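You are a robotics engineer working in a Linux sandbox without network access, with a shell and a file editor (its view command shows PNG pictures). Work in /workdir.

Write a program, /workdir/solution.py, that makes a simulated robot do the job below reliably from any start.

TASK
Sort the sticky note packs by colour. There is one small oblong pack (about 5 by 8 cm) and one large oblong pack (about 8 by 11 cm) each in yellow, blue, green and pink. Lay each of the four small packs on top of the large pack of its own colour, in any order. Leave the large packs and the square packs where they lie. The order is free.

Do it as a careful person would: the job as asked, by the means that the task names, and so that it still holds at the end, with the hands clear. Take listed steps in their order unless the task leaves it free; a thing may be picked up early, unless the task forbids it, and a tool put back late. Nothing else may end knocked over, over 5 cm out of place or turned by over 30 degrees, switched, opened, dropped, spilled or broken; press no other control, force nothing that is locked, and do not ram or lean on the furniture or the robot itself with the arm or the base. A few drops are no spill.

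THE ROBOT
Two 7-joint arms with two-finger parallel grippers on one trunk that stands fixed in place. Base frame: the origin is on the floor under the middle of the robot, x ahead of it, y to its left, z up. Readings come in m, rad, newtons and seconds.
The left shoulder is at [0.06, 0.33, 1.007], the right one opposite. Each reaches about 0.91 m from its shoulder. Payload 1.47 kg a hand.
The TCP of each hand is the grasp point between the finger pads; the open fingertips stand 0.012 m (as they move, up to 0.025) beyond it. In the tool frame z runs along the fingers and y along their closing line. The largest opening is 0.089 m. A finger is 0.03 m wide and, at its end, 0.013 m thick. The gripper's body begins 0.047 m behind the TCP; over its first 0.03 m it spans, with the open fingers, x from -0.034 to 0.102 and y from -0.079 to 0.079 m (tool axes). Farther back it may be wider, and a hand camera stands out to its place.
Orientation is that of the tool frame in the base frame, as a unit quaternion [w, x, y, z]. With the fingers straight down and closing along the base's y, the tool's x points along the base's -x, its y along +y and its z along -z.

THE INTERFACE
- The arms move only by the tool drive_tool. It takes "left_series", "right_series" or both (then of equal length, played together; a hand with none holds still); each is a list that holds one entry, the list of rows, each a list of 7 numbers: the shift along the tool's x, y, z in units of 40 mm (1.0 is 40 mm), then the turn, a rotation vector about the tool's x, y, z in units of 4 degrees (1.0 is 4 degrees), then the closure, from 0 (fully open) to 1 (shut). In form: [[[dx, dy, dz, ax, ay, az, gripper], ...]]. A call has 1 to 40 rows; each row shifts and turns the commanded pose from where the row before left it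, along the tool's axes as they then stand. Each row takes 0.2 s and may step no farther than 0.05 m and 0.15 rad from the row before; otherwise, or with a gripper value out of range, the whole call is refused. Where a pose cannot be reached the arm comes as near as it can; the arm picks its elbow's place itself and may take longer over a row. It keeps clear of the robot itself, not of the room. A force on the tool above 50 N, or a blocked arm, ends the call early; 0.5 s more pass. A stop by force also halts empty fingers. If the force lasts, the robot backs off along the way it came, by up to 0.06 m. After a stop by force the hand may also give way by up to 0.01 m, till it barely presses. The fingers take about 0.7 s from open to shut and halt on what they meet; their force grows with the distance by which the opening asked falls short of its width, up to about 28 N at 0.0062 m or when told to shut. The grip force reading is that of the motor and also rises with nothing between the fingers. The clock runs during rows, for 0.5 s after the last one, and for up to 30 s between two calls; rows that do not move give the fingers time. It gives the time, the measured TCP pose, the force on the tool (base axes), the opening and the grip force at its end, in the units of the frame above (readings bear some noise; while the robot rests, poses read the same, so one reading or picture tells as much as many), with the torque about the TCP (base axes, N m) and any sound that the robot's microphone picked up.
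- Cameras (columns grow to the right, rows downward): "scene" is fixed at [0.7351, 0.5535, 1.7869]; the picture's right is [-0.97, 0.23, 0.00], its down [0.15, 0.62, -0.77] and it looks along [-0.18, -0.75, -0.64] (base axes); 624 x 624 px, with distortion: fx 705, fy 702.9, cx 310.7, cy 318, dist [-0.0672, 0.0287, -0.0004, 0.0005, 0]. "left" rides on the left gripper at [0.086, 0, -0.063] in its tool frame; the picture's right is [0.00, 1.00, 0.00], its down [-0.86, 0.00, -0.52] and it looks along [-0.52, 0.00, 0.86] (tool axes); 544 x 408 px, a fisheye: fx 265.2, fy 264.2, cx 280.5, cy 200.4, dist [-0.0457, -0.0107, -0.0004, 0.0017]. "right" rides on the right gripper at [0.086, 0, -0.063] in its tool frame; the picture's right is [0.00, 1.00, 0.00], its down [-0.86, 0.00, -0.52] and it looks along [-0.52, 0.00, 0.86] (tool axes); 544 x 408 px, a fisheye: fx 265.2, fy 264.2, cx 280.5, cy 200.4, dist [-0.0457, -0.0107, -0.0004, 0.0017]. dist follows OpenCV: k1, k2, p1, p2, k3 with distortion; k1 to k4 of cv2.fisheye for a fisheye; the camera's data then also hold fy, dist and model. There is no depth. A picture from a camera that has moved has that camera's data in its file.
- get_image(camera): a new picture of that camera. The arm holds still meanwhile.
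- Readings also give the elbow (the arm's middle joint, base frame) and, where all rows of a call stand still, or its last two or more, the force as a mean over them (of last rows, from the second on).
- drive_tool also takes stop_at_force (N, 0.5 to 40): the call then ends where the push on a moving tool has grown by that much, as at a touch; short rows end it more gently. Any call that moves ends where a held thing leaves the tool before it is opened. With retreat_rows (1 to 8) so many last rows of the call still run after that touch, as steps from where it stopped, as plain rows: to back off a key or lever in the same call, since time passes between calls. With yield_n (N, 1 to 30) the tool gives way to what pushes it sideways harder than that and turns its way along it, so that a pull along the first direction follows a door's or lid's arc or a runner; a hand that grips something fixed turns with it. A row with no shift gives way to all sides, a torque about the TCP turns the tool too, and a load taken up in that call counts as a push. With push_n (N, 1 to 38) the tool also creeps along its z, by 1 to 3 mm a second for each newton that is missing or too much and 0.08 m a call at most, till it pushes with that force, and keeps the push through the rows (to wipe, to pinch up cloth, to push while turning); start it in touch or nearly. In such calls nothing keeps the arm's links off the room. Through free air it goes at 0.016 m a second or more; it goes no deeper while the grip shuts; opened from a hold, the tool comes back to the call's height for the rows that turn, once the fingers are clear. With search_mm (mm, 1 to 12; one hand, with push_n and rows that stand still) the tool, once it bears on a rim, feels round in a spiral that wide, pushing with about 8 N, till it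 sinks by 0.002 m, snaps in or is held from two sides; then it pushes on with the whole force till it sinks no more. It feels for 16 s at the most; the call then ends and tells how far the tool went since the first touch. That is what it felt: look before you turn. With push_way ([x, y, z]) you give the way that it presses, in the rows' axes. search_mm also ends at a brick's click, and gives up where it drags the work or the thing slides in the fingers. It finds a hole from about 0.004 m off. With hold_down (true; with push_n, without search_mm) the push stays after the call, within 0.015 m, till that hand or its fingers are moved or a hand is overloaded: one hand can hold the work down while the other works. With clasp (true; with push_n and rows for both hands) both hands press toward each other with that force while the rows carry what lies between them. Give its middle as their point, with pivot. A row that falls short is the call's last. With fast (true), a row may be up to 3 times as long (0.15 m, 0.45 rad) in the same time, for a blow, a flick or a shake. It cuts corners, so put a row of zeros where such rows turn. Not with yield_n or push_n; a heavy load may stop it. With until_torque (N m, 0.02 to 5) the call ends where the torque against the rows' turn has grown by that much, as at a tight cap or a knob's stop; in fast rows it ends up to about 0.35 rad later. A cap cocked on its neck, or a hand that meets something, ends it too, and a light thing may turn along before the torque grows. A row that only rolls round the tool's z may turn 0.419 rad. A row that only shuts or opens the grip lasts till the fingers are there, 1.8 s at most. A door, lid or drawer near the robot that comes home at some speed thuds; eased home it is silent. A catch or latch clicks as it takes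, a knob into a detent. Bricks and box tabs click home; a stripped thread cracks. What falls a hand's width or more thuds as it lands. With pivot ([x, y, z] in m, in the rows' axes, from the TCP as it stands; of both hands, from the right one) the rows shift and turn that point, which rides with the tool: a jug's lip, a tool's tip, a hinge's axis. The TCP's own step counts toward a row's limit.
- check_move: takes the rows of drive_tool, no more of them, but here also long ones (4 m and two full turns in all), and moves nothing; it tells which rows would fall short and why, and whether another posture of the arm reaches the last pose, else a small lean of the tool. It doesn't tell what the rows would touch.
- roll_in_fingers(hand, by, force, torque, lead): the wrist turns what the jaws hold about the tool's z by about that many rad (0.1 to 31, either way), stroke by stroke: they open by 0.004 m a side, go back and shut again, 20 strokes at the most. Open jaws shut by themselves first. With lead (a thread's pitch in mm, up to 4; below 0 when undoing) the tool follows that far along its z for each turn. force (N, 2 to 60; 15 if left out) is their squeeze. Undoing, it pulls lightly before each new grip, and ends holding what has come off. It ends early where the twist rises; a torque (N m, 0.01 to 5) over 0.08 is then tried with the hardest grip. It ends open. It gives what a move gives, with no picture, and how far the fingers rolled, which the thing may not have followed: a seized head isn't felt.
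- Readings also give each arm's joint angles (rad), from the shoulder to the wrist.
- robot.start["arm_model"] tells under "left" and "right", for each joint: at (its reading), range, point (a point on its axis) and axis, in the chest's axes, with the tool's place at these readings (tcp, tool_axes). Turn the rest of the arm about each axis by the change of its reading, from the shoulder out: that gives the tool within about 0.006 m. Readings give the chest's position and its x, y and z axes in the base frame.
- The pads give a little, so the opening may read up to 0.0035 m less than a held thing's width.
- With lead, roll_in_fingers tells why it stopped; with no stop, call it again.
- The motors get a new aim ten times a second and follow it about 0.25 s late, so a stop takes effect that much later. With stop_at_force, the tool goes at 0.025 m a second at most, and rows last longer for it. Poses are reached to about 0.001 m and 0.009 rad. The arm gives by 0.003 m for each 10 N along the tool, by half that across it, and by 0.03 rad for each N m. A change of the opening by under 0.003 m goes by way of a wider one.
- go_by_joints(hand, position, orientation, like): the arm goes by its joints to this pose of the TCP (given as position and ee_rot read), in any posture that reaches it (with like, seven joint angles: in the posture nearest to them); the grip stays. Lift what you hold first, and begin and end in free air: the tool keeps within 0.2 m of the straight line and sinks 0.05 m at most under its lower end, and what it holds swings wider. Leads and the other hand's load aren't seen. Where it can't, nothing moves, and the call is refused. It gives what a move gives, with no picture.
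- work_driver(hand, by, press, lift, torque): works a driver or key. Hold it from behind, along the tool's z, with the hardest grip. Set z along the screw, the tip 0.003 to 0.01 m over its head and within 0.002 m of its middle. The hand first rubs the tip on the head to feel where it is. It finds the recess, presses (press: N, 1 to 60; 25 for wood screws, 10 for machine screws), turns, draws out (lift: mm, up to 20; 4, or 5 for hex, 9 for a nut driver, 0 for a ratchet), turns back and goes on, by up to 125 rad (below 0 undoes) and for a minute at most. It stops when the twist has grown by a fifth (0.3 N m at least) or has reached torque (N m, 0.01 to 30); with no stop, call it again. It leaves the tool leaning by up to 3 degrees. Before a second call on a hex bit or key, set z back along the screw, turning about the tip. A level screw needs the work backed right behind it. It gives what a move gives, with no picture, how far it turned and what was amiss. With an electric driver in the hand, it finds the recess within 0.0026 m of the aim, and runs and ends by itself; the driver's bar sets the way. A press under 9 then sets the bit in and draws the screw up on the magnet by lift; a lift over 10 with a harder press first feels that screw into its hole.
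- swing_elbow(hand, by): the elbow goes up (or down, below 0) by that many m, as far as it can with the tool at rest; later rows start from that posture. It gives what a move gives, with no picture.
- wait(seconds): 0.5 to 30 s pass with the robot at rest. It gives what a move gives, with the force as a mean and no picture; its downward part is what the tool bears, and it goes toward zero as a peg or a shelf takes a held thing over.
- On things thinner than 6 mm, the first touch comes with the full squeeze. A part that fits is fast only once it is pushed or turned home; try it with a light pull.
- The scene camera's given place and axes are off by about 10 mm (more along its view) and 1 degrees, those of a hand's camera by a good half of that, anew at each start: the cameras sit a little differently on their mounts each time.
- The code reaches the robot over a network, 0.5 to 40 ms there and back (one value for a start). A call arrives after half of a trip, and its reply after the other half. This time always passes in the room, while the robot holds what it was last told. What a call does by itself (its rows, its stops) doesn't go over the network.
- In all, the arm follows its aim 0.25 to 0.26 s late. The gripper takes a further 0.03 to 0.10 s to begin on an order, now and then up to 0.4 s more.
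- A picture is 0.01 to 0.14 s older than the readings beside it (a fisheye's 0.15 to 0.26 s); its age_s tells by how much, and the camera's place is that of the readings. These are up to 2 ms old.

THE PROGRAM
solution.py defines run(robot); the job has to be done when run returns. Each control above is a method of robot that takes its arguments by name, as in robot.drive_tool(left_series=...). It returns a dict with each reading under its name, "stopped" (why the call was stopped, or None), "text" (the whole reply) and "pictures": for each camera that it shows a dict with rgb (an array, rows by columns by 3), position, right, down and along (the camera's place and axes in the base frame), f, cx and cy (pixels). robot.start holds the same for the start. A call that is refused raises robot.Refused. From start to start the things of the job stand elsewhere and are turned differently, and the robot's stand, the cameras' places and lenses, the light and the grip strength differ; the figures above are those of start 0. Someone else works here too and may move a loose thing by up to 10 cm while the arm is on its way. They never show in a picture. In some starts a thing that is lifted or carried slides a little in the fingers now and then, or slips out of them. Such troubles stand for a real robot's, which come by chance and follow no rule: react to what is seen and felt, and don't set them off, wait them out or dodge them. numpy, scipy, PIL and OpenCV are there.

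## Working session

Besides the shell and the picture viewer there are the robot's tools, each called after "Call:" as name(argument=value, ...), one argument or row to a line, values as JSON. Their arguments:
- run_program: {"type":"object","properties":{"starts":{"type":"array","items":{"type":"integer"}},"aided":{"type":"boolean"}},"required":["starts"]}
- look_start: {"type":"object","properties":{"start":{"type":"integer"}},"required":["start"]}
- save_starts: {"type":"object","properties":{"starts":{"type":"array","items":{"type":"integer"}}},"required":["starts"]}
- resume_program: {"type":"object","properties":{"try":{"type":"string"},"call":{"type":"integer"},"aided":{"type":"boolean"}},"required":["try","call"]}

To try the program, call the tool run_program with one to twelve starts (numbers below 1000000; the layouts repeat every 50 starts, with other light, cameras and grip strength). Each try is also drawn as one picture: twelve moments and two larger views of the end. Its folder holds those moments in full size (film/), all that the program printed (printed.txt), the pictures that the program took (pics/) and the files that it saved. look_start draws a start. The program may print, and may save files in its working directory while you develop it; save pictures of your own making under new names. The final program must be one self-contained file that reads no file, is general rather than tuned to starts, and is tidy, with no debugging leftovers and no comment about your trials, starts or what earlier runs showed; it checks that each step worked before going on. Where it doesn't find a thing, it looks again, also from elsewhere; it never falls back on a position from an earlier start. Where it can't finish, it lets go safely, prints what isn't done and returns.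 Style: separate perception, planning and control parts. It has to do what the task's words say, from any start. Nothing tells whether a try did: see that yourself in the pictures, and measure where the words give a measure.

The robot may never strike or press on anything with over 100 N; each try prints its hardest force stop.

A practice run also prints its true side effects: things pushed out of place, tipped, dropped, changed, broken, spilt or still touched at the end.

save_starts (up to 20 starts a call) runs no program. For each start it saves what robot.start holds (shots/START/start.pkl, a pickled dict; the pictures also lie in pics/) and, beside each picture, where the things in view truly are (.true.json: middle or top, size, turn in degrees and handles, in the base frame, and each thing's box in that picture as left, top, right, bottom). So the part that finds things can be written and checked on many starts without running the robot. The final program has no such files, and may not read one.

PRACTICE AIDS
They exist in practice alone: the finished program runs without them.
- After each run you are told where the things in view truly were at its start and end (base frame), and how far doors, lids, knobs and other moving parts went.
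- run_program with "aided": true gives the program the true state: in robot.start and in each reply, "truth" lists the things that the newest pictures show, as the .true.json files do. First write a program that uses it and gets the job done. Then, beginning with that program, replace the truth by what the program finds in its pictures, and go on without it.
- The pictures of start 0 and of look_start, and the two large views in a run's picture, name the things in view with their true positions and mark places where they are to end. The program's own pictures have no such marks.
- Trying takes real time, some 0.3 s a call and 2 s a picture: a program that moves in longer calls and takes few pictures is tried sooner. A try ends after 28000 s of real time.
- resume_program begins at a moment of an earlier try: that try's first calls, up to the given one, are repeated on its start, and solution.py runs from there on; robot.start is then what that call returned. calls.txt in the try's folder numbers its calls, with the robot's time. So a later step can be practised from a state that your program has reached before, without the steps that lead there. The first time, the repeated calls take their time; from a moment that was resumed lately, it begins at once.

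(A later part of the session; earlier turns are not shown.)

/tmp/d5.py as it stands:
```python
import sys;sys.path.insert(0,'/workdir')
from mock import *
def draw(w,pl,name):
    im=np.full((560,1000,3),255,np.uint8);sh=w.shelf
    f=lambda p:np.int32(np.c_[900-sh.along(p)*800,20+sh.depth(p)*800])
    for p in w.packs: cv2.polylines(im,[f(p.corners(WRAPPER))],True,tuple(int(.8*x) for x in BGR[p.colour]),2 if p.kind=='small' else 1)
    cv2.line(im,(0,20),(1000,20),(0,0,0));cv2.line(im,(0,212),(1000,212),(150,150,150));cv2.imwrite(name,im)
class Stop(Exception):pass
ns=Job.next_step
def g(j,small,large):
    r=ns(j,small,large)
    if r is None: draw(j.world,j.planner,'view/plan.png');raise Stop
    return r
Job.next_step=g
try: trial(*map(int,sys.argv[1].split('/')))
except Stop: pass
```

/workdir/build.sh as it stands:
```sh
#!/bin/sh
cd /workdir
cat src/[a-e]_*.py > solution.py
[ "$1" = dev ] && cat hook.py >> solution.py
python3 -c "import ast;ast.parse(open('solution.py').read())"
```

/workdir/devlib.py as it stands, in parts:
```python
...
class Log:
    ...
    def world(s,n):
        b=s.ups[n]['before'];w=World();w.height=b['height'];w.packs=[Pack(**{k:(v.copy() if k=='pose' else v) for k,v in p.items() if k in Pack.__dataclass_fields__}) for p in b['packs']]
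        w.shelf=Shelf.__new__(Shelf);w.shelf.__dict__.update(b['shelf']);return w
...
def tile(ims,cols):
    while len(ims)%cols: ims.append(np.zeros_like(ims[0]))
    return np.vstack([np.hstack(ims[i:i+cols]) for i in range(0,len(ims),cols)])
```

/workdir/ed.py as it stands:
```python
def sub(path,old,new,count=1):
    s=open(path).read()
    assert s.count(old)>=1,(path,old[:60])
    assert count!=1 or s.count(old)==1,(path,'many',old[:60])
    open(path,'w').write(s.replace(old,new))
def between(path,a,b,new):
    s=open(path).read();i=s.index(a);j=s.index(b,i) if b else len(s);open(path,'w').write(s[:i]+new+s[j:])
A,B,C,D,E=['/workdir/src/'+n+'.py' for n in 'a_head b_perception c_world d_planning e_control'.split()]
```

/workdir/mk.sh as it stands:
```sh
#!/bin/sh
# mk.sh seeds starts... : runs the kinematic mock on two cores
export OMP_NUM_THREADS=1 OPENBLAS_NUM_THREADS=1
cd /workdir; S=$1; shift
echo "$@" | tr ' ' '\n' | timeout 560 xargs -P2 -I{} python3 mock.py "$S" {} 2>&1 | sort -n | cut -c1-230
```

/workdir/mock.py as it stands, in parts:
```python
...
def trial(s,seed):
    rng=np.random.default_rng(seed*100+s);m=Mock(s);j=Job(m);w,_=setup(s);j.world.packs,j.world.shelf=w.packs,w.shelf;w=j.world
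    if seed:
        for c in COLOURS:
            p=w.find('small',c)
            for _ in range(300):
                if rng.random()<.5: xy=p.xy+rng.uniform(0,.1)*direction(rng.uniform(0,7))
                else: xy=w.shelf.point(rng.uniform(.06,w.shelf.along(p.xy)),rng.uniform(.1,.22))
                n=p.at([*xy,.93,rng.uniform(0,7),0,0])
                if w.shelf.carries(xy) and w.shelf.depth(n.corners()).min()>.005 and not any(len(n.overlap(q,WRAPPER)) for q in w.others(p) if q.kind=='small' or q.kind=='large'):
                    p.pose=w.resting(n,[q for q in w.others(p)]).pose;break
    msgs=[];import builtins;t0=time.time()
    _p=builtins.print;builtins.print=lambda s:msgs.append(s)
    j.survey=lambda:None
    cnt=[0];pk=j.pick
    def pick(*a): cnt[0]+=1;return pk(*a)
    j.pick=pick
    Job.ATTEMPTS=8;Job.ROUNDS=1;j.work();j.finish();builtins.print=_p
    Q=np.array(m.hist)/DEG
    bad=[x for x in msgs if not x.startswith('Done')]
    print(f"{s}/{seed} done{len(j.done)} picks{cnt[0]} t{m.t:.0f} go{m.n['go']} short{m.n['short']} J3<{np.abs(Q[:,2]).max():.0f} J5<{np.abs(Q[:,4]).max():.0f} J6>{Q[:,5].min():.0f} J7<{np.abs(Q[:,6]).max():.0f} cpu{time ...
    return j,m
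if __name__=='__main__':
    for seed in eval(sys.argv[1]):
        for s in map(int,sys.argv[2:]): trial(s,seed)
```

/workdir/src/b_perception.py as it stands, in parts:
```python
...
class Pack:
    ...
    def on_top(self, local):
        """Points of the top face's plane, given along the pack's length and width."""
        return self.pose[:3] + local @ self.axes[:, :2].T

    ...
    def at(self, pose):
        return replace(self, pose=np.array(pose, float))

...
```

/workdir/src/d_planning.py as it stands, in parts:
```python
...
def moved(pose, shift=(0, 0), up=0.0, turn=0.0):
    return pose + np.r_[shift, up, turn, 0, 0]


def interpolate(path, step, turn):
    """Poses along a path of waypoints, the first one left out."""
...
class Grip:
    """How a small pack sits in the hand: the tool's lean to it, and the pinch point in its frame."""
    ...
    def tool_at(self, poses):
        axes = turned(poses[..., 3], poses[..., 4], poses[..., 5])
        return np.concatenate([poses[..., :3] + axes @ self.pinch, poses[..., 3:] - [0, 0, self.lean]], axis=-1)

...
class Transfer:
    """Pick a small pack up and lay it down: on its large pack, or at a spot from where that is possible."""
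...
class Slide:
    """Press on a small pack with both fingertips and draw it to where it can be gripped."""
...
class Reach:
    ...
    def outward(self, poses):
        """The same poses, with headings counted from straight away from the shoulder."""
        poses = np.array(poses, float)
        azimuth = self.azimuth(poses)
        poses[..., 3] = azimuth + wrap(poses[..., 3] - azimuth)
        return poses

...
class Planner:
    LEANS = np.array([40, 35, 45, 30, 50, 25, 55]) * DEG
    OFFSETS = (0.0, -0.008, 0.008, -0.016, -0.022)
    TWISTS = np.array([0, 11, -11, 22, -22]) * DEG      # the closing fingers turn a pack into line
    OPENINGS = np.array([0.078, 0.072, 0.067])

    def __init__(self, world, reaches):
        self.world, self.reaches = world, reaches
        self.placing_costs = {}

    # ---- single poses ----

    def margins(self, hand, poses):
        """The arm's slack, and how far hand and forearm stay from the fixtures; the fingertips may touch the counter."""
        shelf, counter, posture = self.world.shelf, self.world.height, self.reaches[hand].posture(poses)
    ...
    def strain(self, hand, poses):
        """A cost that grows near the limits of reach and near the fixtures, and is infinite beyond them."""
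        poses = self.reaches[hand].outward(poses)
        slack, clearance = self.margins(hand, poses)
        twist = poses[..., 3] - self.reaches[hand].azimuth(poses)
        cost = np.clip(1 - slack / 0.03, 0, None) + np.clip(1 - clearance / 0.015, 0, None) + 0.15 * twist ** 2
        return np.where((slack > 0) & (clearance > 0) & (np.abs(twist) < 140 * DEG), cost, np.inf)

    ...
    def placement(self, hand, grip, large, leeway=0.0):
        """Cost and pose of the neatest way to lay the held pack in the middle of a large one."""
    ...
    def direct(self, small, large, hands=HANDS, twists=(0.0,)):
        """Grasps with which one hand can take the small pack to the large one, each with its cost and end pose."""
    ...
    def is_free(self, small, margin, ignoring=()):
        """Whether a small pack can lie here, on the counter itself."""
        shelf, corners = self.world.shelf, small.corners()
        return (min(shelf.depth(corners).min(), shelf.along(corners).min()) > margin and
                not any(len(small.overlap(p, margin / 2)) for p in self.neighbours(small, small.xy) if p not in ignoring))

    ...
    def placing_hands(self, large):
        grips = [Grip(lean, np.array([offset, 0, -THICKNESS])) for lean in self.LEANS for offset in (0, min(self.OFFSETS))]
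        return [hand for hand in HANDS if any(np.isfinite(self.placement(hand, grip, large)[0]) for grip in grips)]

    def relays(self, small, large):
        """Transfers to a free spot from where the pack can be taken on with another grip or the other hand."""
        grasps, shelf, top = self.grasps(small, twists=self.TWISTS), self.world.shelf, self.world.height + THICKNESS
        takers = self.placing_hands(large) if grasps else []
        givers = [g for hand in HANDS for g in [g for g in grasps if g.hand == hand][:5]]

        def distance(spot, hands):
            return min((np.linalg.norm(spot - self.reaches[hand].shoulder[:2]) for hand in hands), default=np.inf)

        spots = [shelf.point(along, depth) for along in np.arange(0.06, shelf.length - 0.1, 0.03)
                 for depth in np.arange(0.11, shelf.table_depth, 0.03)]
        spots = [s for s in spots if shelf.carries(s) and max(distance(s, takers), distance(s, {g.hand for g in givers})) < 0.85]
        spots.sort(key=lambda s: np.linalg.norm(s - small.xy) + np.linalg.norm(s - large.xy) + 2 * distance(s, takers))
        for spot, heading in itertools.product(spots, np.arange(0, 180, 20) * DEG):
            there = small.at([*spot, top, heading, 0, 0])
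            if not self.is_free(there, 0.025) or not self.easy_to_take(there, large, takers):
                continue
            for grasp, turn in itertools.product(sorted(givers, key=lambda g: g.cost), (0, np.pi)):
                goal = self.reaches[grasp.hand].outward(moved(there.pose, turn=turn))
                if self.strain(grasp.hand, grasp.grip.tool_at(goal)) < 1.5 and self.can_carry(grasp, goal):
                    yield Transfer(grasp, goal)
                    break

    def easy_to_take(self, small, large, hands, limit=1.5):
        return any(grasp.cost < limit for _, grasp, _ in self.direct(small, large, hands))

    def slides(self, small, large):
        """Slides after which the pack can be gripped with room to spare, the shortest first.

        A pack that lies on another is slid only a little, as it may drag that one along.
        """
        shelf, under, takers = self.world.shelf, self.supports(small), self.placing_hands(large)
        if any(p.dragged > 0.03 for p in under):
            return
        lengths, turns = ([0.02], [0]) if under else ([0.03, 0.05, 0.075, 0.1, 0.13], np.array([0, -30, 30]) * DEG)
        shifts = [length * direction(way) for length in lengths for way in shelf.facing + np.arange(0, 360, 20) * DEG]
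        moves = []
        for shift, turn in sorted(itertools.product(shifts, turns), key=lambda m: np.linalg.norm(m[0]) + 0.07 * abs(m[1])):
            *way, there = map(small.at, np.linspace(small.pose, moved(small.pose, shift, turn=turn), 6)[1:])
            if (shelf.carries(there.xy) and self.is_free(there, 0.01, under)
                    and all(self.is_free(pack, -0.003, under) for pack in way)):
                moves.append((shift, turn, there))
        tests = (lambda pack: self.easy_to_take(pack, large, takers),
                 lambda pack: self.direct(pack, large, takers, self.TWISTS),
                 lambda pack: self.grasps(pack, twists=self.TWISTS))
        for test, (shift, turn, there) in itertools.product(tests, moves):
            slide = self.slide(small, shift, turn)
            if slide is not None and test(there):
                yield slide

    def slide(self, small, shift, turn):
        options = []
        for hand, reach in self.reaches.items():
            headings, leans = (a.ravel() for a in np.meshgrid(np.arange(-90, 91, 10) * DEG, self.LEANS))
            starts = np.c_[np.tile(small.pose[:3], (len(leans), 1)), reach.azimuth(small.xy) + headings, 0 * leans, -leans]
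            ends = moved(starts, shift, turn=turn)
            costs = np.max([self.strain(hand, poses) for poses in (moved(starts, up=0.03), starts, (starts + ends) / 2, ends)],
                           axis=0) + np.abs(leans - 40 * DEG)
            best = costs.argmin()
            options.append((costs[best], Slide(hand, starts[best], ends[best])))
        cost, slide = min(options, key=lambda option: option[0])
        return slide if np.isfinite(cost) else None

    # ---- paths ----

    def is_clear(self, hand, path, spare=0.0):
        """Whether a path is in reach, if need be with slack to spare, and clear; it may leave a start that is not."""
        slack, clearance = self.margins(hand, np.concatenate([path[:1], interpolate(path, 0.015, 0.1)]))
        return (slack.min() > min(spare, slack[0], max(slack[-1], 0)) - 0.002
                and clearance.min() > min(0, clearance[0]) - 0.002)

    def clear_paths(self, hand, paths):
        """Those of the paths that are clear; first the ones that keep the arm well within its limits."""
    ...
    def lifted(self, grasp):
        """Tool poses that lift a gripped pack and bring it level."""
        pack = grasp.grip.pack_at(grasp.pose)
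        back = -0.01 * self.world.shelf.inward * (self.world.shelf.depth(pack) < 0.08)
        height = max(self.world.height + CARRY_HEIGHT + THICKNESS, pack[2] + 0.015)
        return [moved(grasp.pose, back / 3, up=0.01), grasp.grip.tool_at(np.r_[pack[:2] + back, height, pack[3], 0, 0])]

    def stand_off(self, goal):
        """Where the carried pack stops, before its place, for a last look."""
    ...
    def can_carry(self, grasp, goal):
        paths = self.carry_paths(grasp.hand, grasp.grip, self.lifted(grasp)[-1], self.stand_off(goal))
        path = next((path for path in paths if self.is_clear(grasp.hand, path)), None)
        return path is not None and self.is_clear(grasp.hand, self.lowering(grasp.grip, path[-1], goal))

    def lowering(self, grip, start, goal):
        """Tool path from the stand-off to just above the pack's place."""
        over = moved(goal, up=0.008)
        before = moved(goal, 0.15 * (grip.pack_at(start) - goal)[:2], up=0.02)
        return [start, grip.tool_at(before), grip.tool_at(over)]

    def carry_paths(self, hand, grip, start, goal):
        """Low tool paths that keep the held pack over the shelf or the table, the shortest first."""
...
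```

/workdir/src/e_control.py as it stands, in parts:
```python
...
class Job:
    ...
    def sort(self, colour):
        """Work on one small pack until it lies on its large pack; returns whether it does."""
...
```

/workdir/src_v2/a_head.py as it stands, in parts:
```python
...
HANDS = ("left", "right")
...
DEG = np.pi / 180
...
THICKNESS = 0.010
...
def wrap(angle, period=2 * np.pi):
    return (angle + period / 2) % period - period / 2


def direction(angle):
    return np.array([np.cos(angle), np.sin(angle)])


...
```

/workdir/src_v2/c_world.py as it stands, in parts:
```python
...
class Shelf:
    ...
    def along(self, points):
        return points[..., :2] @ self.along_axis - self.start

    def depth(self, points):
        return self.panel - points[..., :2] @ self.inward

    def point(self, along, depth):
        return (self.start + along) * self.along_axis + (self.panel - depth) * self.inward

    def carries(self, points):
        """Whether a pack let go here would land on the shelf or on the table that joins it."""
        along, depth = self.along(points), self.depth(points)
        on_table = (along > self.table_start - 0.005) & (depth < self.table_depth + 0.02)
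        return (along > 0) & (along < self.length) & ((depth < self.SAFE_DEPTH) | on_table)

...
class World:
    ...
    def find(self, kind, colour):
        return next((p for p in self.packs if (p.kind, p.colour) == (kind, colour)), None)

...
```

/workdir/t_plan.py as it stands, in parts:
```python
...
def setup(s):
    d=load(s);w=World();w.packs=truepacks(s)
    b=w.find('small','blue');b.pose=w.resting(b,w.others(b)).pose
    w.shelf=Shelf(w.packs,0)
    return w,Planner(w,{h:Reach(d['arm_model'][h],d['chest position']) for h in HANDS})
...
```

View /workdir/view/plan.png

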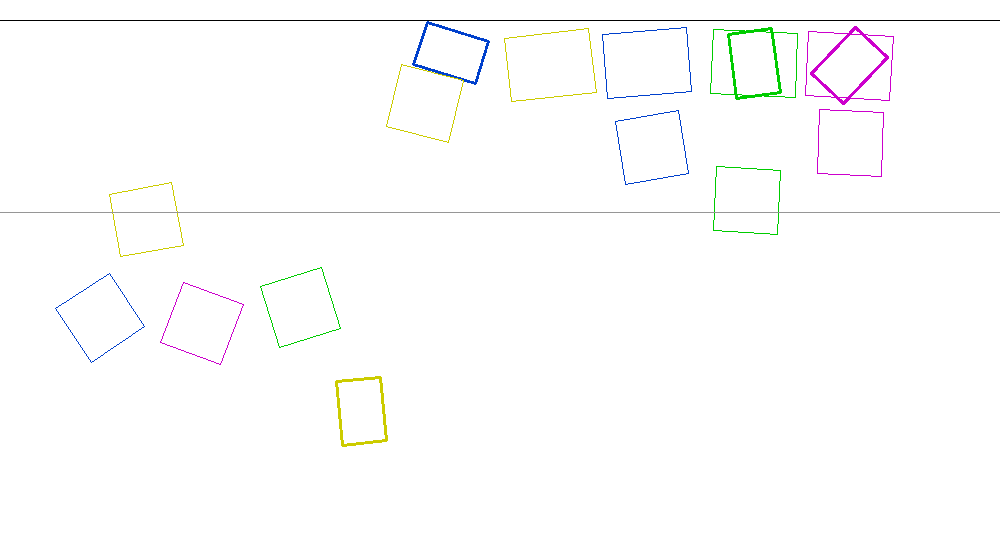

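```bash
cd /workdir && cat t_moves.py; ls runs/008_start1
```

```text
from devlib import *
for run in sys.argv[1:]:
    lg=Log(run);s=int(run.split('start')[1])%50;last={};print(run)
    for n in sorted(lg.views):
        for t in lg.truth(n):
            k=(t['name'].split()[0],*t['size'][:2])
            c=np.array(t['centre'])
            L=last.setdefault(k,[])
            if not L or min(np.linalg.norm(c-x) for x in L)>.012:
                if L and (k[0]!='square' or min(np.linalg.norm(c-x) for x in L)<.11) and (c[2]<.934 or k[0]!='small'): print('  view',n,k,c,t['yaw'],t['tilt'],'d=%.3f'%min(np.linalg.norm(c-x) for x in L))
                L.append(c)
calls.txt
film
film.png
log.pkl
pics
printed.txt
solution.py
trace.txt
```

```bash
cd /workdir && export OMP_NUM_THREADS=1 OPENBLAS_NUM_THREADS=1 && python3 - <<'E'
from ed import *
sub(D,'''        return any(grasp.cost < limit for _, grasp, _ in self.direct(small, large, hands))
''','''        options = [(grasp, goal) for _, grasp, goal in self.direct(small, large, hands) if grasp.cost < limit]
        return bool(options) and self.can_carry(*options[0])
''')
between(D,'    def slide(self, small, shift, turn):','    # ---- paths ----','''    def slide(self, small, shift, turn):
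        """The easiest way to make a slide; a pack that is barely in reach is touched at its near side."""
        options = []
        headings, leans = (a.ravel() for a in np.meshgrid(np.arange(-90, 91, 10) * DEG, self.LEANS))
        for (hand, reach), nearer in itertools.product(self.reaches.items(), (0.0,) if turn else (0.0, 0.018)):
            azimuth = reach.azimuth(small.xy)
            touch = small.on_top(-nearer * direction(azimuth - small.heading))
            starts = np.c_[np.tile(touch, (len(leans), 1)), azimuth + headings, 0 * leans, -leans]
            ends = moved(starts, shift, turn=turn)
            costs = self.strain(hand, np.array([moved(starts, up=0.03), starts, (starts + ends) / 2, ends])).max(axis=0)
            costs += np.abs(leans - 40 * DEG) + 50 * nearer
            best = costs.argmin()
            options.append((costs[best], Slide(hand, starts[best], ends[best])))
        cost, slide = min(options, key=lambda option: option[0])
        return slide if np.isfinite(cost) else None

''')
sub(D,'''        for test, (shift, turn, there) in itertools.product(tests, moves):
            slide = self.slide(small, shift, turn)
            if slide is not None and test(there):
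                yield slide
''','''        for test, (shift, turn, there) in itertools.product(tests, moves):
            slide = self.slide(small, shift, turn) if test(there) else None
            if slide is not None:
                yield slide
''')
E
sed -i 's/for seed in eval(sys.argv\[1\]):/for seed in eval(sys.argv[1]):/' mock.py; ./mk.sh [1,2,3] 14 17 26 25 10 2 29 0
```

```text
0/1 done4 picks4 t114 go14 short0 J3<24 J5<72 J6>5 J7<163 cpu12 []
0/2 done4 picks4 t104 go13 short0 J3<23 J5<71 J6>9 J7<163 cpu10 []
0/3 done4 picks4 t100 go10 short0 J3<24 J5<70 J6>5 J7<162 cpu10 []
2/1 done4 picks4 t109 go11 short0 J3<25 J5<60 J6>6 J7<154 cpu10 []
2/2 done4 picks4 t129 go17 short0 J3<25 J5<76 J6>6 J7<155 cpu11 []
2/3 done4 picks4 t130 go18 short0 J3<25 J5<76 J6>6 J7<155 cpu11 []
10/1 done4 picks4 t128 go17 short0 J3<32 J5<60 J6>4 J7<166 cpu11 []
10/2 done4 picks4 t131 go22 short0 J3<32 J5<70 J6>-3 J7<166 cpu9 []
10/3 done4 picks4 t115 go16 short0 J3<44 J5<76 J6>-9 J7<166 cpu10 []
14/1 done3 picks3 t155 go15 short0 J3<24 J5<60 J6>8 J7<166 cpu54 ['Not done: no small pack was seen on its large pack for pink.']
14/2 done3 picks3 t193 go31 short0 J3<25 J5<98 J6>5 J7<165 cpu107 ['Not done: no small pack was seen on its large pack for pink.']
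14/3 done3 picks3 t179 go27 short0 J3<25 J5<99 J6>6 J7<166 cpu265 ['Not done: no small pack was seen on its large pack for pink.']
17/1 done3 picks3 t118 go25 short0 J3<33 J5<74 J6>12 J7<166 cpu18 ['Not done: no small pack was seen on its large pack for green.', 'green: no way to take hold of the small pack']
17/2 done4 picks4 t128 go22 short0 J3<30 J5<78 J6>9 J7<166 cpu9 []
17/3 done4 picks4 t127 go20 short0 J3<30 J5<65 J6>7 J7<166 cpu9 []
25/1 done4 picks4 t126 go18 short0 J3<24 J5<76 J6>15 J7<165 cpu10 []
25/2 done3 picks3 t159 go17 short0 J3<23 J5<76 J6>18 J7<167 cpu67 ['Not done: no small pack was seen on its large pack for pink.']
25/3 done4 picks4 t137 go21 short0 J3<24 J5<72 J6>13 J7<166 cpu13 []
26/1 done4 picks4 t123 go12 short0 J3<24 J5<75 J6>12 J7<148 cpu9 []
26/2 done4 picks4 t113 go12 short0 J3<24 J5<68 J6>9 J7<146 cpu8 []
26/3 done4 picks4 t123 go11 short0 J3<25 J5<60 J6>4 J7<147 cpu12 []
29/1 done4 picks4 t113 go11 short0 J3<24 J5<61 J6>6 J7<142 cpu10 []
29/2 done4 picks4 t101 go8 short0 J3<24 J5<74 J6>12 J7<142 cpu9 []
29/3 done4 picks4 t122 go11 short0 J3<25 J5<83 J6>7 J7<142 cpu13 []
```

```bash
cd /workdir && export OMP_NUM_THREADS=1 OPENBLAS_NUM_THREADS=1 && cat > /tmp/d6.py <<'E'
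import sys;sys.path.insert(0,'/workdir')
from mock import *
np.set_printoptions(linewidth=200,suppress=True,precision=3)
s=int(sys.argv[1]);w,pl=setup(s);sh=w.shelf;large=w.find('large','pink');small=w.find('small','pink')
print('table',sh.table_start,sh.table_depth,sh.length,'small',sh.along(small.xy),sh.depth(small.xy),{h:(sh.along(r.shoulder).round(2),sh.depth(r.shoulder).round(2)) for h,r in pl.reaches.items()})
for h in HANDS:
  for lean in pl.LEANS:
    print(h,round(lean/DEG),[(lambda c,g:(round(float(c),1),round(wrap(g[3]-sh.facing)/DEG)))(*pl.placement(h,Grip(lean,np.array([o,0,-.009])),large)) for o in (0,-.008,-.022)]) if h=='right' else 0
there=small.at([*sh.point(float(sys.argv[2]),float(sys.argv[3])),.93,sh.facing,0,0])
for c,g,goal in pl.direct(there,large)[:4]:
    halt=pl.stand_off(goal);print(c,g.cost,g.grip,goal,halt,pl.margins(g.hand,g.grip.tool_at(halt)),pl.can_carry(g,goal))
    path=next(pl.clear_paths(g.hand,pl.carry_paths(g.hand,g.grip,pl.lifted(g)[-1],halt)),None)
    if path is not None: print(pl.margins(g.hand,interpolate(pl.lowering(g.grip,path[-1],goal),.015,.1)))
E
python3 /tmp/d6.py 14 0.4 0.17
```

```text
table 0.6334906717074409 0.48486577725860375 1.0539830216295307 small 0.689787208625791 0.48486577725860375 {'left': (np.float64(0.56), np.float64(0.89)), 'right': (np.float64(-0.1), np.float64(0.88))}
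right 40 [(2.1, -13), (1.7, -13), (1.3, -13)]
right 35 [(inf, -93), (inf, -93), (1.8, -13)]
right 45 [(1.6, -13), (1.2, -13), (1.1, -13)]
right 30 [(inf, -93), (inf, -93), (inf, -93)]
right 50 [(inf, -93), (2.6, -23), (1.3, -23)]
right 25 [(inf, -93), (inf, -93), (inf, -93)]
right 55 [(2.4, -33), (1.6, -23), (1.2, -23)]
3.8178001976569904 2.500211238821099 Grip(lean=np.float64(0.8726646259971648), pinch=array([-0.022,  0.   , -0.009])) [ 0.882 -0.181  0.94  -0.419  0.     0.   ] [ 0.782 -0.136  0.962 -0.419  0.     0.   ] (np.float64(0.04825291656302572), np.float64(0.03966768373629105)) True
(array([0.049, 0.05 , 0.052, 0.053, 0.053, 0.048, 0.039, 0.035, 0.03 ]), array([0.039, 0.038, 0.033, 0.028, 0.022, 0.02 , 0.018, 0.014, 0.008]))
3.8934097406740173 2.6749013572876805 Grip(lean=np.float64(0.9599310885968813), pinch=array([-0.022,  0.   , -0.009])) [ 0.882 -0.181  0.94  -0.419  0.     0.   ] [ 0.782 -0.136  0.962 -0.419  0.     0.   ] (np.float64(0.03661327805988353), np.float64(0.034971773617288995)) True
(array([0.037, 0.038, 0.039, 0.041, 0.042, 0.044, 0.045, 0.043, 0.038]), array([0.035, 0.034, 0.034, 0.029, 0.024, 0.019, 0.015, 0.01 , 0.007]))
4.172864596948143 2.797894639986707 Grip(lean=np.float64(0.9599310885968813), pinch=array([-0.016,  0.   , -0.008])) [ 0.882 -0.181  0.94  -0.419  0.     0.   ] [ 0.782 -0.136  0.962 -0.419  0.     0.   ] (np.float64(0.037078556826069586), np.float64(0.03578025317439905)) True
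(array([0.038, 0.039, 0.04 , 0.041, 0.043, 0.044, 0.044, 0.039, 0.034]), array([0.035, 0.035, 0.032, 0.027, 0.021, 0.016, 0.016, 0.01 , 0.004]))
4.28496582310603 2.6957775965904665 Grip(lean=np.float64(0.9599310885968813), pinch=array([-0.008,  0.   , -0.009])) [ 0.882 -0.181  0.94  -0.419  0.     0.   ] [ 0.782 -0.136  0.962 -0.419  0.     0.   ] (np.float64(0.03747783259650744), np.float64(0.034971773617288995)) True
(array([0.038, 0.039, 0.041, 0.042, 0.044, 0.045, 0.039, 0.034, 0.029]), array([0.035, 0.034, 0.029, 0.024, 0.018, 0.015, 0.013, 0.009, 0.003]))
```

```bash
cd /workdir && export OMP_NUM_THREADS=1 OPENBLAS_NUM_THREADS=1 && python3 - <<'E'
from ed import *
between(D,'    def relays(self, small, large):','    def slides(self','''    def relays(self, small, large):
        """Transfers to a free spot from where the pack can be taken on with another grip or the other hand."""
        grasps = self.grasps(small, twists=self.TWISTS)
        givers = sorted((g for hand in HANDS for g in [g for g in grasps if g.hand == hand][:5]), key=lambda g: g.cost)
        for there in self.relay_places(small, large, {g.hand for g in givers}) if givers else ():
            for grasp, turn in itertools.product(givers, (0, np.pi)):
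                goal = self.reaches[grasp.hand].outward(moved(there.pose, turn=turn))
                if self.strain(grasp.hand, grasp.grip.tool_at(goal)) < 2 and self.can_carry(grasp, goal):
                    yield Transfer(grasp, goal)
                    break

    def relay_places(self, small, large, giving_hands):
        """The small pack at free spots from where it can reach its large pack; the easy ones on its way come first."""
        shelf, takers, awkward = self.world.shelf, self.placing_hands(large), []

        def distance(spot, hands):
            return min((np.linalg.norm(spot - self.reaches[hand].shoulder[:2]) for hand in hands), default=np.inf)

        spots = [shelf.point(along, depth) for along in np.arange(0.06, shelf.length - 0.1, 0.03)
                 for depth in np.arange(0.11, shelf.table_depth, 0.03)]
        spots = [s for s in spots if shelf.carries(s) and max(distance(s, takers), distance(s, giving_hands)) < 0.86]
        spots.sort(key=lambda s: np.linalg.norm(s - small.xy) + np.linalg.norm(s - large.xy) + 2 * distance(s, takers))
        for spot, heading in itertools.product(spots, np.arange(0, 180, 20) * DEG):
            there = small.at([*spot, self.world.height + THICKNESS, heading, 0, 0])
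            cost = self.taking_cost(there, large, takers) if self.is_free(there, 0.025) else np.inf
            if cost < self.EASY:
                yield there
            elif np.isfinite(cost):
                awkward.append((cost, there))
        yield from (there for _, there in sorted(awkward, key=lambda option: option[0]))

    def taking_cost(self, small, large, hands, twists=(0.0,)):
        """What the grasp costs with which one of the hands takes a small pack straight to the large one."""
        options = self.direct(small, large, hands, twists)
        return options[0][1].cost if options and self.can_carry(*options[0][1:]) else np.inf

''')
between(D,'        tests = (lambda pack: self.easy_to_take','        for test, (shift','''        tests = [lambda pack: self.taking_cost(pack, large, takers) < self.EASY,
                 lambda pack: self.taking_cost(pack, large, takers, self.TWISTS) < np.inf]
        if not self.grasps(small, twists=self.TWISTS):
            tests.append(lambda pack: self.grasps(pack, twists=self.TWISTS))
''')
sub(D,'''    OPENINGS = np.array([0.078, 0.072, 0.067])
''','''    OPENINGS = np.array([0.078, 0.072, 0.067])
    EASY = 1.5                                          # cost of a grasp that leaves room for small errors
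''')
E
sed -i 's/Job.ROUNDS=1/Job.ROUNDS=2/' mock.py; ./mk.sh [0,1,2,3] 14 25
```

```text
14/0 done4 picks5 t164 go24 short0 J3<25 J5<65 J6>9 J7<165 cpu32 []
14/1 done4 picks5 t158 go19 short0 J3<25 J5<58 J6>8 J7<165 cpu21 ['pink: no way to take hold of the small pack']
14/2 done4 picks5 t164 go25 short0 J3<62 J5<97 J6>-5 J7<165 cpu33 ['pink: no way to take hold of the small pack']
14/3 done4 picks5 t166 go26 short0 J3<30 J5<100 J6>8 J7<166 cpu106 ['pink: no way to take hold of the small pack']
25/0 done4 picks4 t135 go18 short0 J3<23 J5<83 J6>17 J7<165 cpu12 []
25/1 done4 picks4 t126 go18 short0 J3<24 J5<76 J6>15 J7<165 cpu11 []
25/2 done3 picks3 t98 go15 short0 J3<23 J5<76 J6>18 J7<165 cpu15 ['Not done: no small pack was seen on its large pack for pink.', 'pink: no way to take hold of the small pack']
25/3 done4 picks4 t137 go21 short0 J3<24 J5<72 J6>13 J7<166 cpu12 []
```

```bash
cd /workdir && export OMP_NUM_THREADS=1 OPENBLAS_NUM_THREADS=1 && cat > /tmp/d7.py <<'E'
import sys;sys.path.insert(0,'/workdir')
from mock import *
np.set_printoptions(linewidth=200,suppress=True,precision=3)
class Stop(Exception):pass
ns=Job.next_step;o=lambda *a:sys.stdout.write(' '.join(map(str,a))+'\n')
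def g(j,small,large):
    r=ns(j,small,large);w=j.world;sh=w.shelf;pl=j.planner
    if r is None:
        o(small.pose,sh.along(small.xy),sh.depth(small.xy),len(pl.grasps(small,twists=pl.TWISTS)),pl.placing_hands(large),{h:(sh.along(r.shoulder).round(2),sh.depth(r.shoulder).round(2)) for h,r in pl.reaches.items()},'large',large.pose)
        for lean in pl.LEANS: o(round(lean/DEG),[(lambda c,g:(round(float(c),1),round(wrap(g[3]-sh.facing)/DEG)))(*pl.placement('right',Grip(lean,np.array([x,0,-.009])),large)) for x in (0,-.008,-.016,-.022)])
        for c,g,goal in pl.direct(small,large,twists=pl.TWISTS)[:3]:
            halt=pl.stand_off(goal);o(c,g.cost,g.grip,g.pose,goal,halt,pl.margins(g.hand,g.grip.tool_at(halt)),pl.can_carry(g,goal))
            path=next(pl.clear_paths(g.hand,pl.carry_paths(g.hand,g.grip,pl.lifted(g)[-1],halt)),None)
            if path is not None: o(pl.margins(g.hand,interpolate(pl.lowering(g.grip,path[-1],goal),.015,.1)))
        raise Stop
    return r
Job.next_step=g
try: trial(*map(int,sys.argv[1].split('/')))
except Stop: pass
E
python3 /tmp/d7.py 25/2
```

```text
[ 0.037 -0.569  0.936  1.45  -0.01   0.145] 0.07877756389565949 0.21829103186640852 5 ['right'] {'left': (np.float64(0.09), np.float64(1.12)), 'right': (np.float64(0.1), np.float64(0.46))} large [ 0.019 -0.732  0.93   3.072  0.     0.   ]
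40 [(1.8, -13), (1.7, -43), (1.4, -43), (1.1, -43)]
35 [(inf, -93), (1.7, -43), (1.4, -43), (1.1, -43)]
45 [(2.0, -13), (1.6, -53), (1.3, -53), (1.1, -53)]
30 [(inf, -93), (2.6, -43), (1.6, -43), (1.3, -43)]
50 [(2.0, -33), (1.6, -53), (1.3, -53), (1.1, -53)]
25 [(inf, -93), (inf, -93), (inf, -93), (1.8, -43)]
55 [(2.0, -43), (1.6, -53), (1.3, -53), (1.0, -53)]
```

```bash
cd /workdir && export OMP_NUM_THREADS=1 OPENBLAS_NUM_THREADS=1 && python3 - <<'E'
from ed import *
sub(D,'[40, 35, 45, 30, 50, 25, 55]','[40, 35, 45, 30, 50, 22, 55, 12]')
E
./mk.sh [2,4,5,6,7] 25 17 26 20 12 22 10 | awk '{split($2,a,"done"); if(a[2]<4 || $0 !~ /\[\]$/ || substr($7,4)+0>40) print; else n++} END{print n" fine"}'
```

```text
10/4 done3 picks3 t108 go14 short0 J3<32 J5<75 J6>11 J7<166 cpu14 ['Not done: no small pack was seen on its large pack for blue.', 'blue: no way to take hold of the small pack']
17/7 done3 picks3 t125 go25 short0 J3<30 J5<78 J6>9 J7<166 cpu15 ['Not done: no small pack was seen on its large pack for blue.', 'blue: no way to take hold of the small pack']
22/6 done3 picks3 t117 go15 short0 J3<26 J5<85 J6>2 J7<123 cpu25 ['Not done: no small pack was seen on its large pack for blue.', 'blue: no way to take hold of the small pack']
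32 fine
```

```bash
cd /workdir && export OMP_NUM_THREADS=1 OPENBLAS_NUM_THREADS=1 && for a in 10/4 17/7 22/6; do python3 /tmp/d5.py $a; cp view/plan.png /tmp/plan_${a%/*}.png; done; python3 -c "
import cv2,numpy as np
cv2.imwrite('view/plan.png',np.vstack([cv2.imread(f'/tmp/plan_{s}.png')[:230,200:800] for s in (10,17,22)]))"
```

```text
(no output)
```

View /workdir/view/plan.png

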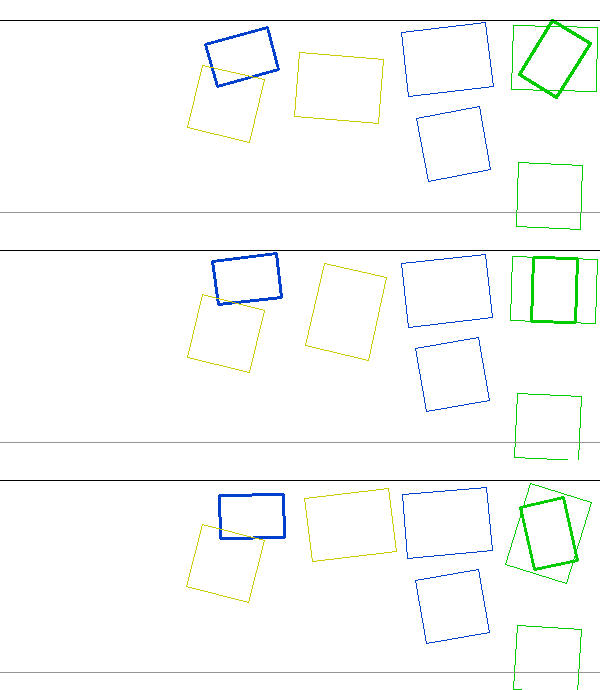

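```bash
cd /workdir && ./build.sh dev
```

```text
(no output)
```

Call:
run_program(
  starts=[20,12,1,9,14,17],
  aided=true,
)

```text
start 20: the program ran to its end; ended at 209 s after 174 calls; force stops 0; side effects: none; picture: runs/012_start20/film.png
truly, at the start (base frame, m): small sticky note pack middle [0.411, 0.58, 0.925], turned 41.0 degrees; large sticky note pack middle [0.637, 0.393, 0.925], turned -84.0 degrees; small sticky note pack middle [0.649, 0.516, 0.933], turned -18.0 degrees; large sticky note pack middle [0.638, 0.272, 0.925], turned -86.0 degrees; small sticky note pack middle [0.643, 0.617, 0.925], turned -4.0 degrees; large sticky note pack middle [0.636, 0.138, 0.925], turned -93.0 degrees; small sticky note pack middle [0.205, 0.688, 0.925], turned 72.0 degrees; large sticky note pack middle [0.632, 0.019, 0.925], turned -94.0 degrees; square sticky note pack middle [0.591, 0.55, 0.925], turned -105.0 degrees; face mask pouch middle [0.486, -0.188, 1.003], turned -94.0 degrees; square sticky note pack middle [0.533, 0.267, 0.925], turned -81.0 degrees; square sticky note pack middle [0.338, 0.709, 0.925], turned -73.0 degrees; face mask pouch middle [0.537, -0.171, 0.998], turned -92.0 degrees; square sticky note pack middle [0.465, 0.149, 0.925], turned -94.0 degrees; square sticky note pack middle [0.535, 0.019, 0.925], turned -93.0 degrees; face mask pouch middle [0.576, -0.178, 0.996], turned -93.0 degrees
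truly, at the end (base frame, m): small sticky note pack middle [0.641, 0.395, 0.935], turned 6.0 degrees; large sticky note pack middle [0.637, 0.394, 0.925], turned -84.0 degrees; small sticky note pack middle [0.639, 0.276, 0.935], turned 14.0 degrees; large sticky note pack middle [0.639, 0.272, 0.925], turned -86.0 degrees; small sticky note pack middle [0.636, 0.139, 0.935], turned 2.0 degrees; large sticky note pack middle [0.636, 0.138, 0.925], turned -93.0 degrees; small sticky note pack middle [0.632, 0.013, 0.935], turned -14.0 degrees; large sticky note pack middle [0.632, 0.019, 0.925], turned -94.0 degrees; arm sleeve pack middle [0.486, -0.482, 1.035], turned -93.0 degrees; arm sleeve pack middle [0.51, -0.426, 1.016], turned -92.0 degrees; arm sleeve pack middle [0.533, -0.436, 0.998], turned -96.0 degrees; arm sleeve pack middle [0.566, -0.621, 1.045], turned -85.0 degrees; arm sleeve pack middle [0.566, -0.601, 1.024], turned -91.0 degrees; arm sleeve pack middle [0.562, -0.592, 1.002], turned -88.0 degrees; face mask pouch middle [0.492, -0.296, 1.001], turned -98.0 degrees; face mask pouch middle [0.588, -0.393, 0.985], turned -90.0 degrees
Done: each small pack lies on the large pack of its colour.
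t=209s cpu=31s calls=174 views=25 h=0.9203

start 12: the program ran to its end; ended at 258 s after 211 calls; force stops 0; side effects: none; picture: runs/012_start12/film.png
truly, at the start (base frame, m): small sticky note pack middle [0.377, 0.595, 0.925], turned -52.0 degrees; large sticky note pack middle [0.637, 0.393, 0.925], turned -84.0 degrees; small sticky note pack middle [0.649, 0.516, 0.933], turned -18.0 degrees; large sticky note pack middle [0.638, 0.272, 0.925], turned -86.0 degrees; small sticky note pack middle [0.643, 0.617, 0.925], turned -4.0 degrees; large sticky note pack middle [0.636, 0.138, 0.925], turned -93.0 degrees; small sticky note pack middle [0.2, 0.727, 0.925], turned -6.0 degrees; large sticky note pack middle [0.632, 0.019, 0.925], turned -94.0 degrees; face mask pouch middle [0.486, -0.188, 1.003], turned -94.0 degrees; square sticky note pack middle [0.465, 0.149, 0.925], turned -94.0 degrees; square sticky note pack middle [0.535, 0.019, 0.925], turned -93.0 degrees; square sticky note pack middle [0.533, 0.267, 0.925], turned -81.0 degrees; face mask pouch middle [0.537, -0.171, 0.998], turned -92.0 degrees; square sticky note pack middle [0.591, 0.55, 0.925], turned -105.0 degrees; face mask pouch middle [0.576, -0.178, 0.996], turned -93.0 degrees; square sticky note pack middle [0.338, 0.709, 0.925], turned -73.0 degrees
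truly, at the end (base frame, m): small sticky note pack middle [0.635, 0.394, 0.935], turned -174.0 degrees; large sticky note pack middle [0.637, 0.393, 0.925], turned -84.0 degrees; small sticky note pack middle [0.64, 0.276, 0.935], turned 25.0 degrees; large sticky note pack middle [0.638, 0.272, 0.925], turned -85.0 degrees; small sticky note pack middle [0.634, 0.141, 0.935], turned 6.0 degrees; large sticky note pack middle [0.636, 0.138, 0.925], turned -93.0 degrees; small sticky note pack middle [0.632, 0.014, 0.935], turned -14.0 degrees; large sticky note pack middle [0.632, 0.019, 0.925], turned -94.0 degrees; arm sleeve pack middle [0.486, -0.482, 1.035], turned -93.0 degrees; arm sleeve pack middle [0.51, -0.426, 1.016], turned -92.0 degrees; arm sleeve pack middle [0.533, -0.436, 0.998], turned -96.0 degrees; arm sleeve pack middle [0.566, -0.621, 1.045], turned -85.0 degrees; arm sleeve pack middle [0.566, -0.601, 1.024], turned -91.0 degrees; arm sleeve pack middle [0.562, -0.592, 1.002], turned -88.0 degrees; face mask pouch middle [0.492, -0.296, 1.001], turned -98.0 degrees; face mask pouch middle [0.588, -0.393, 0.985], turned -90.0 degrees
Done: each small pack lies on the large pack of its colour.
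t=258s cpu=33s calls=211 views=25 h=0.9202

start 1: the program ran to its end; ended at 214 s after 173 calls; force stops 0; side effects: none; picture: runs/012_start1/film.png
truly, at the start (base frame, m): small sticky note pack middle [0.434, 0.595, 0.925], turned 20.0 degrees; large sticky note pack middle [0.737, 0.393, 0.925], turned -84.0 degrees; small sticky note pack middle [0.749, 0.516, 0.933], turned -18.0 degrees; large sticky note pack middle [0.738, 0.272, 0.925], turned -86.0 degrees; small sticky note pack middle [0.707, 0.662, 0.925], turned -19.0 degrees; large sticky note pack middle [0.736, 0.138, 0.925], turned -93.0 degrees; small sticky note pack middle [0.275, 0.687, 0.925], turned -83.0 degrees; large sticky note pack middle [0.732, 0.019, 0.925], turned -94.0 degrees; square sticky note pack middle [0.565, 0.149, 0.925], turned -94.0 degrees; square sticky note pack middle [0.635, 0.019, 0.925], turned -93.0 degrees; face mask pouch middle [0.586, -0.188, 1.003], turned -94.0 degrees; face mask pouch middle [0.637, -0.171, 0.998], turned -92.0 degrees; square sticky note pack middle [0.633, 0.267, 0.925], turned -81.0 degrees; face mask pouch middle [0.676, -0.178, 0.996], turned -93.0 degrees; square sticky note pack middle [0.438, 0.709, 0.925], turned -73.0 degrees; face mask pouch middle [0.592, -0.296, 1.001], turned -98.0 degrees
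truly, at the end (base frame, m): small sticky note pack middle [0.742, 0.393, 0.935], turned 7.0 degrees; large sticky note pack middle [0.737, 0.392, 0.925], turned -84.0 degrees; small sticky note pack middle [0.74, 0.276, 0.935], turned 35.0 degrees; large sticky note pack middle [0.738, 0.272, 0.925], turned -85.0 degrees; small sticky note pack middle [0.736, 0.14, 0.935], turned -3.0 degrees; large sticky note pack middle [0.736, 0.138, 0.925], turned -93.0 degrees; small sticky note pack middle [0.734, 0.018, 0.935], turned 166.0 degrees; large sticky note pack middle [0.732, 0.019, 0.925], turned -94.0 degrees; arm sleeve pack middle [0.586, -0.482, 1.035], turned -93.0 degrees; arm sleeve pack middle [0.61, -0.426, 1.016], turned -92.0 degrees; arm sleeve pack middle [0.633, -0.436, 0.998], turned -96.0 degrees; face mask pouch middle [0.592, -0.296, 1.001], turned -98.0 degrees; arm sleeve pack middle [0.666, -0.621, 1.045], turned -85.0 degrees; arm sleeve pack middle [0.666, -0.601, 1.024], turned -91.0 degrees; arm sleeve pack middle [0.662, -0.592, 1.002], turned -88.0 degrees; arm sleeve pack middle [0.666, -0.6, 0.981], turned -92.0 degrees
pink: a pack is no longer where it was
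Done: each small pack lies on the large pack of its colour.
t=214s cpu=32s calls=173 views=27 h=0.9209

start 9: the program ran to its end; ended at 250 s after 210 calls; force stops 0; side effects: none; picture: runs/012_start9/film.png
truly, at the start (base frame, m): small sticky note pack middle [0.398, 0.582, 0.925], turned -61.0 degrees; large sticky note pack middle [0.687, 0.393, 0.925], turned -84.0 degrees; small sticky note pack middle [0.699, 0.516, 0.933], turned -18.0 degrees; large sticky note pack middle [0.688, 0.272, 0.925], turned -86.0 degrees; small sticky note pack middle [0.693, 0.617, 0.925], turned -4.0 degrees; large sticky note pack middle [0.686, 0.138, 0.925], turned -93.0 degrees; small sticky note pack middle [0.234, 0.671, 0.925], turned 82.0 degrees; large sticky note pack middle [0.682, 0.019, 0.925], turned -94.0 degrees; square sticky note pack middle [0.515, 0.149, 0.925], turned -94.0 degrees; square sticky note pack middle [0.585, 0.019, 0.925], turned -93.0 degrees; face mask pouch middle [0.536, -0.188, 1.003], turned -94.0 degrees; face mask pouch middle [0.587, -0.171, 0.998], turned -92.0 degrees; face mask pouch middle [0.626, -0.178, 0.996], turned -93.0 degrees; square sticky note pack middle [0.388, 0.709, 0.925], turned -73.0 degrees; square sticky note pack middle [0.641, 0.55, 0.925], turned -105.0 degrees; square sticky note pack middle [0.583, 0.267, 0.925], turned -81.0 degrees
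truly, at the end (base frame, m): small sticky note pack middle [0.684, 0.395, 0.935], turned -174.0 degrees; large sticky note pack middle [0.687, 0.393, 0.925], turned -84.0 degrees; small sticky note pack middle [0.69, 0.276, 0.935], turned 4.0 degrees; large sticky note pack middle [0.689, 0.272, 0.925], turned -85.0 degrees; small sticky note pack middle [0.685, 0.141, 0.935], turned -1.0 degrees; large sticky note pack middle [0.686, 0.138, 0.925], turned -93.0 degrees; small sticky note pack middle [0.684, 0.014, 0.935], turned -14.0 degrees; large sticky note pack middle [0.682, 0.019, 0.925], turned -94.0 degrees; arm sleeve pack middle [0.536, -0.482, 1.035], turned -93.0 degrees; arm sleeve pack middle [0.56, -0.426, 1.016], turned -92.0 degrees; arm sleeve pack middle [0.583, -0.436, 0.998], turned -96.0 degrees; arm sleeve pack middle [0.616, -0.621, 1.045], turned -85.0 degrees; arm sleeve pack middle [0.616, -0.601, 1.024], turned -91.0 degrees; face mask pouch middle [0.542, -0.296, 1.001], turned -98.0 degrees; arm sleeve pack middle [0.612, -0.592, 1.002], turned -88.0 degrees; face mask pouch middle [0.638, -0.393, 0.985], turned -90.0 degrees
pink: the pack slipped out of the fingers
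yellow: the pack slipped out of the fingers
Done: each small pack lies on the large pack of its colour.
t=250s cpu=32s calls=210 views=29 h=0.9197

start 14: the program ran to its end; ended at 345 s after 247 calls; force stops 0; side effects: none; picture: runs/012_start14/film.png
truly, at the start (base frame, m): small sticky note pack middle [0.643, 0.393, 0.925], turned 125.0 degrees; large sticky note pack middle [0.887, 0.194, 0.925], turned -84.0 degrees; small sticky note pack middle [0.899, 0.316, 0.933], turned -18.0 degrees; large sticky note pack middle [0.888, 0.072, 0.925], turned -85.0 degrees; small sticky note pack middle [0.893, 0.417, 0.925], turned -4.0 degrees; large sticky note pack middle [0.861, -0.053, 0.925], turned 2.0 degrees; small sticky note pack middle [0.462, 0.452, 0.925], turned 94.0 degrees; large sticky note pack middle [0.882, -0.181, 0.925], turned -94.0 degrees; square sticky note pack middle [0.587, 0.509, 0.925], turned -73.0 degrees
truly, at the end (base frame, m): small sticky note pack middle [0.888, 0.194, 0.935], turned -175.0 degrees; large sticky note pack middle [0.887, 0.193, 0.925], turned -84.0 degrees; small sticky note pack middle [0.889, 0.075, 0.935], turned 5.0 degrees; large sticky note pack middle [0.888, 0.072, 0.925], turned -85.0 degrees; small sticky note pack middle [0.855, -0.051, 0.935], turned -24.0 degrees; large sticky note pack middle [0.861, -0.053, 0.925], turned 2.0 degrees; small sticky note pack middle [0.881, -0.188, 0.935], turned -14.0 degrees; large sticky note pack middle [0.882, -0.181, 0.925], turned -94.0 degrees; square sticky note pack middle [0.587, 0.509, 0.925], turned -73.0 degrees; square sticky note pack middle [0.569, 0.632, 0.925], turned -111.0 degrees; face mask pouch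 middle [0.743, -0.496, 1.001], turned -98.0 degrees; face mask pouch middle [0.736, -0.388, 1.003], turned -94.0 degrees; arm sleeve pack middle [0.736, -0.682, 1.035], turned -93.0 degrees; arm sleeve pack middle [0.76, -0.626, 1.016], turned -92.0 degrees
yellow: a finger landed on something
yellow: a pack is no longer where it was
Done: each small pack lies on the large pack of its colour.
t=345s cpu=69s calls=247 views=33 h=0.9202

start 17: the program ran to its end; ended at 253 s after 204 calls; force stops 0; side effects: none; picture: runs/012_start17/film.png
truly, at the start (base frame, m): small sticky note pack middle [0.631, -0.113, 0.925], turned -130.0 degrees; large sticky note pack middle [0.752, -0.471, 0.925], turned 121.0 degrees; small sticky note pack middle [0.859, -0.412, 0.933], turned -63.0 degrees; large sticky note pack middle [0.679, -0.577, 0.925], turned -130.0 degrees; small sticky note pack middle [0.936, -0.282, 0.925], turned -63.0 degrees; large sticky note pack middle [0.583, -0.67, 0.925], turned -138.0 degrees; small sticky note pack middle [0.678, 0.029, 0.925], turned 129.0 degrees; large sticky note pack middle [0.496, -0.752, 0.925], turned -139.0 degrees; square sticky note pack middle [0.47, -0.541, 0.925], turned -139.0 degrees; square sticky note pack middle [0.602, -0.506, 0.925], turned -126.0 degrees; bottle cap middle [0.473, -0.509, 0.826], turned -139.0 degrees; bottle cap middle [0.429, -0.554, 0.826], turned -130.0 degrees; bottle cap middle [0.518, -0.464, 0.826], turned -134.0 degrees; square sticky note pack middle [0.427, -0.683, 0.925], turned -138.0 degrees; bottle cap middle [0.563, -0.42, 0.826], turned -136.0 degrees; bottle cap middle [0.524, -0.533, 0.826], turned -131.0 degrees
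truly, at the end (base frame, m): small sticky note pack middle [0.751, -0.471, 0.935], turned 141.0 degrees; large sticky note pack middle [0.752, -0.472, 0.925], turned 121.0 degrees; small sticky note pack middle [0.681, -0.575, 0.935], turned -70.0 degrees; large sticky note pack middle [0.679, -0.577, 0.925], turned -130.0 degrees; small sticky note pack middle [0.583, -0.667, 0.935], turned -58.0 degrees; large sticky note pack middle [0.583, -0.67, 0.925], turned -138.0 degrees; small sticky note pack middle [0.497, -0.754, 0.935], turned 111.0 degrees; large sticky note pack middle [0.496, -0.752, 0.925], turned -139.0 degrees; square sticky note pack middle [0.47, -0.541, 0.925], turned -139.0 degrees; square sticky note pack middle [0.427, -0.683, 0.925], turned -138.0 degrees; square sticky note pack middle [0.602, -0.506, 0.925], turned -126.0 degrees; bottle cap middle [0.429, -0.554, 0.826], turned -130.0 degrees; face mask pouch middle [0.246, -0.795, 1.003], turned -139.0 degrees; bottle cap middle [0.473, -0.509, 0.826], turned -139.0 degrees; face mask pouch middle [0.294, -0.819, 0.998], turned -137.0 degrees; bottle cap middle [0.478, -0.578, 0.826], turned -135.0 degrees
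Done: each small pack lies on the large pack of its colour.
t=253s cpu=34s calls=204 views=27 h=0.9194
```

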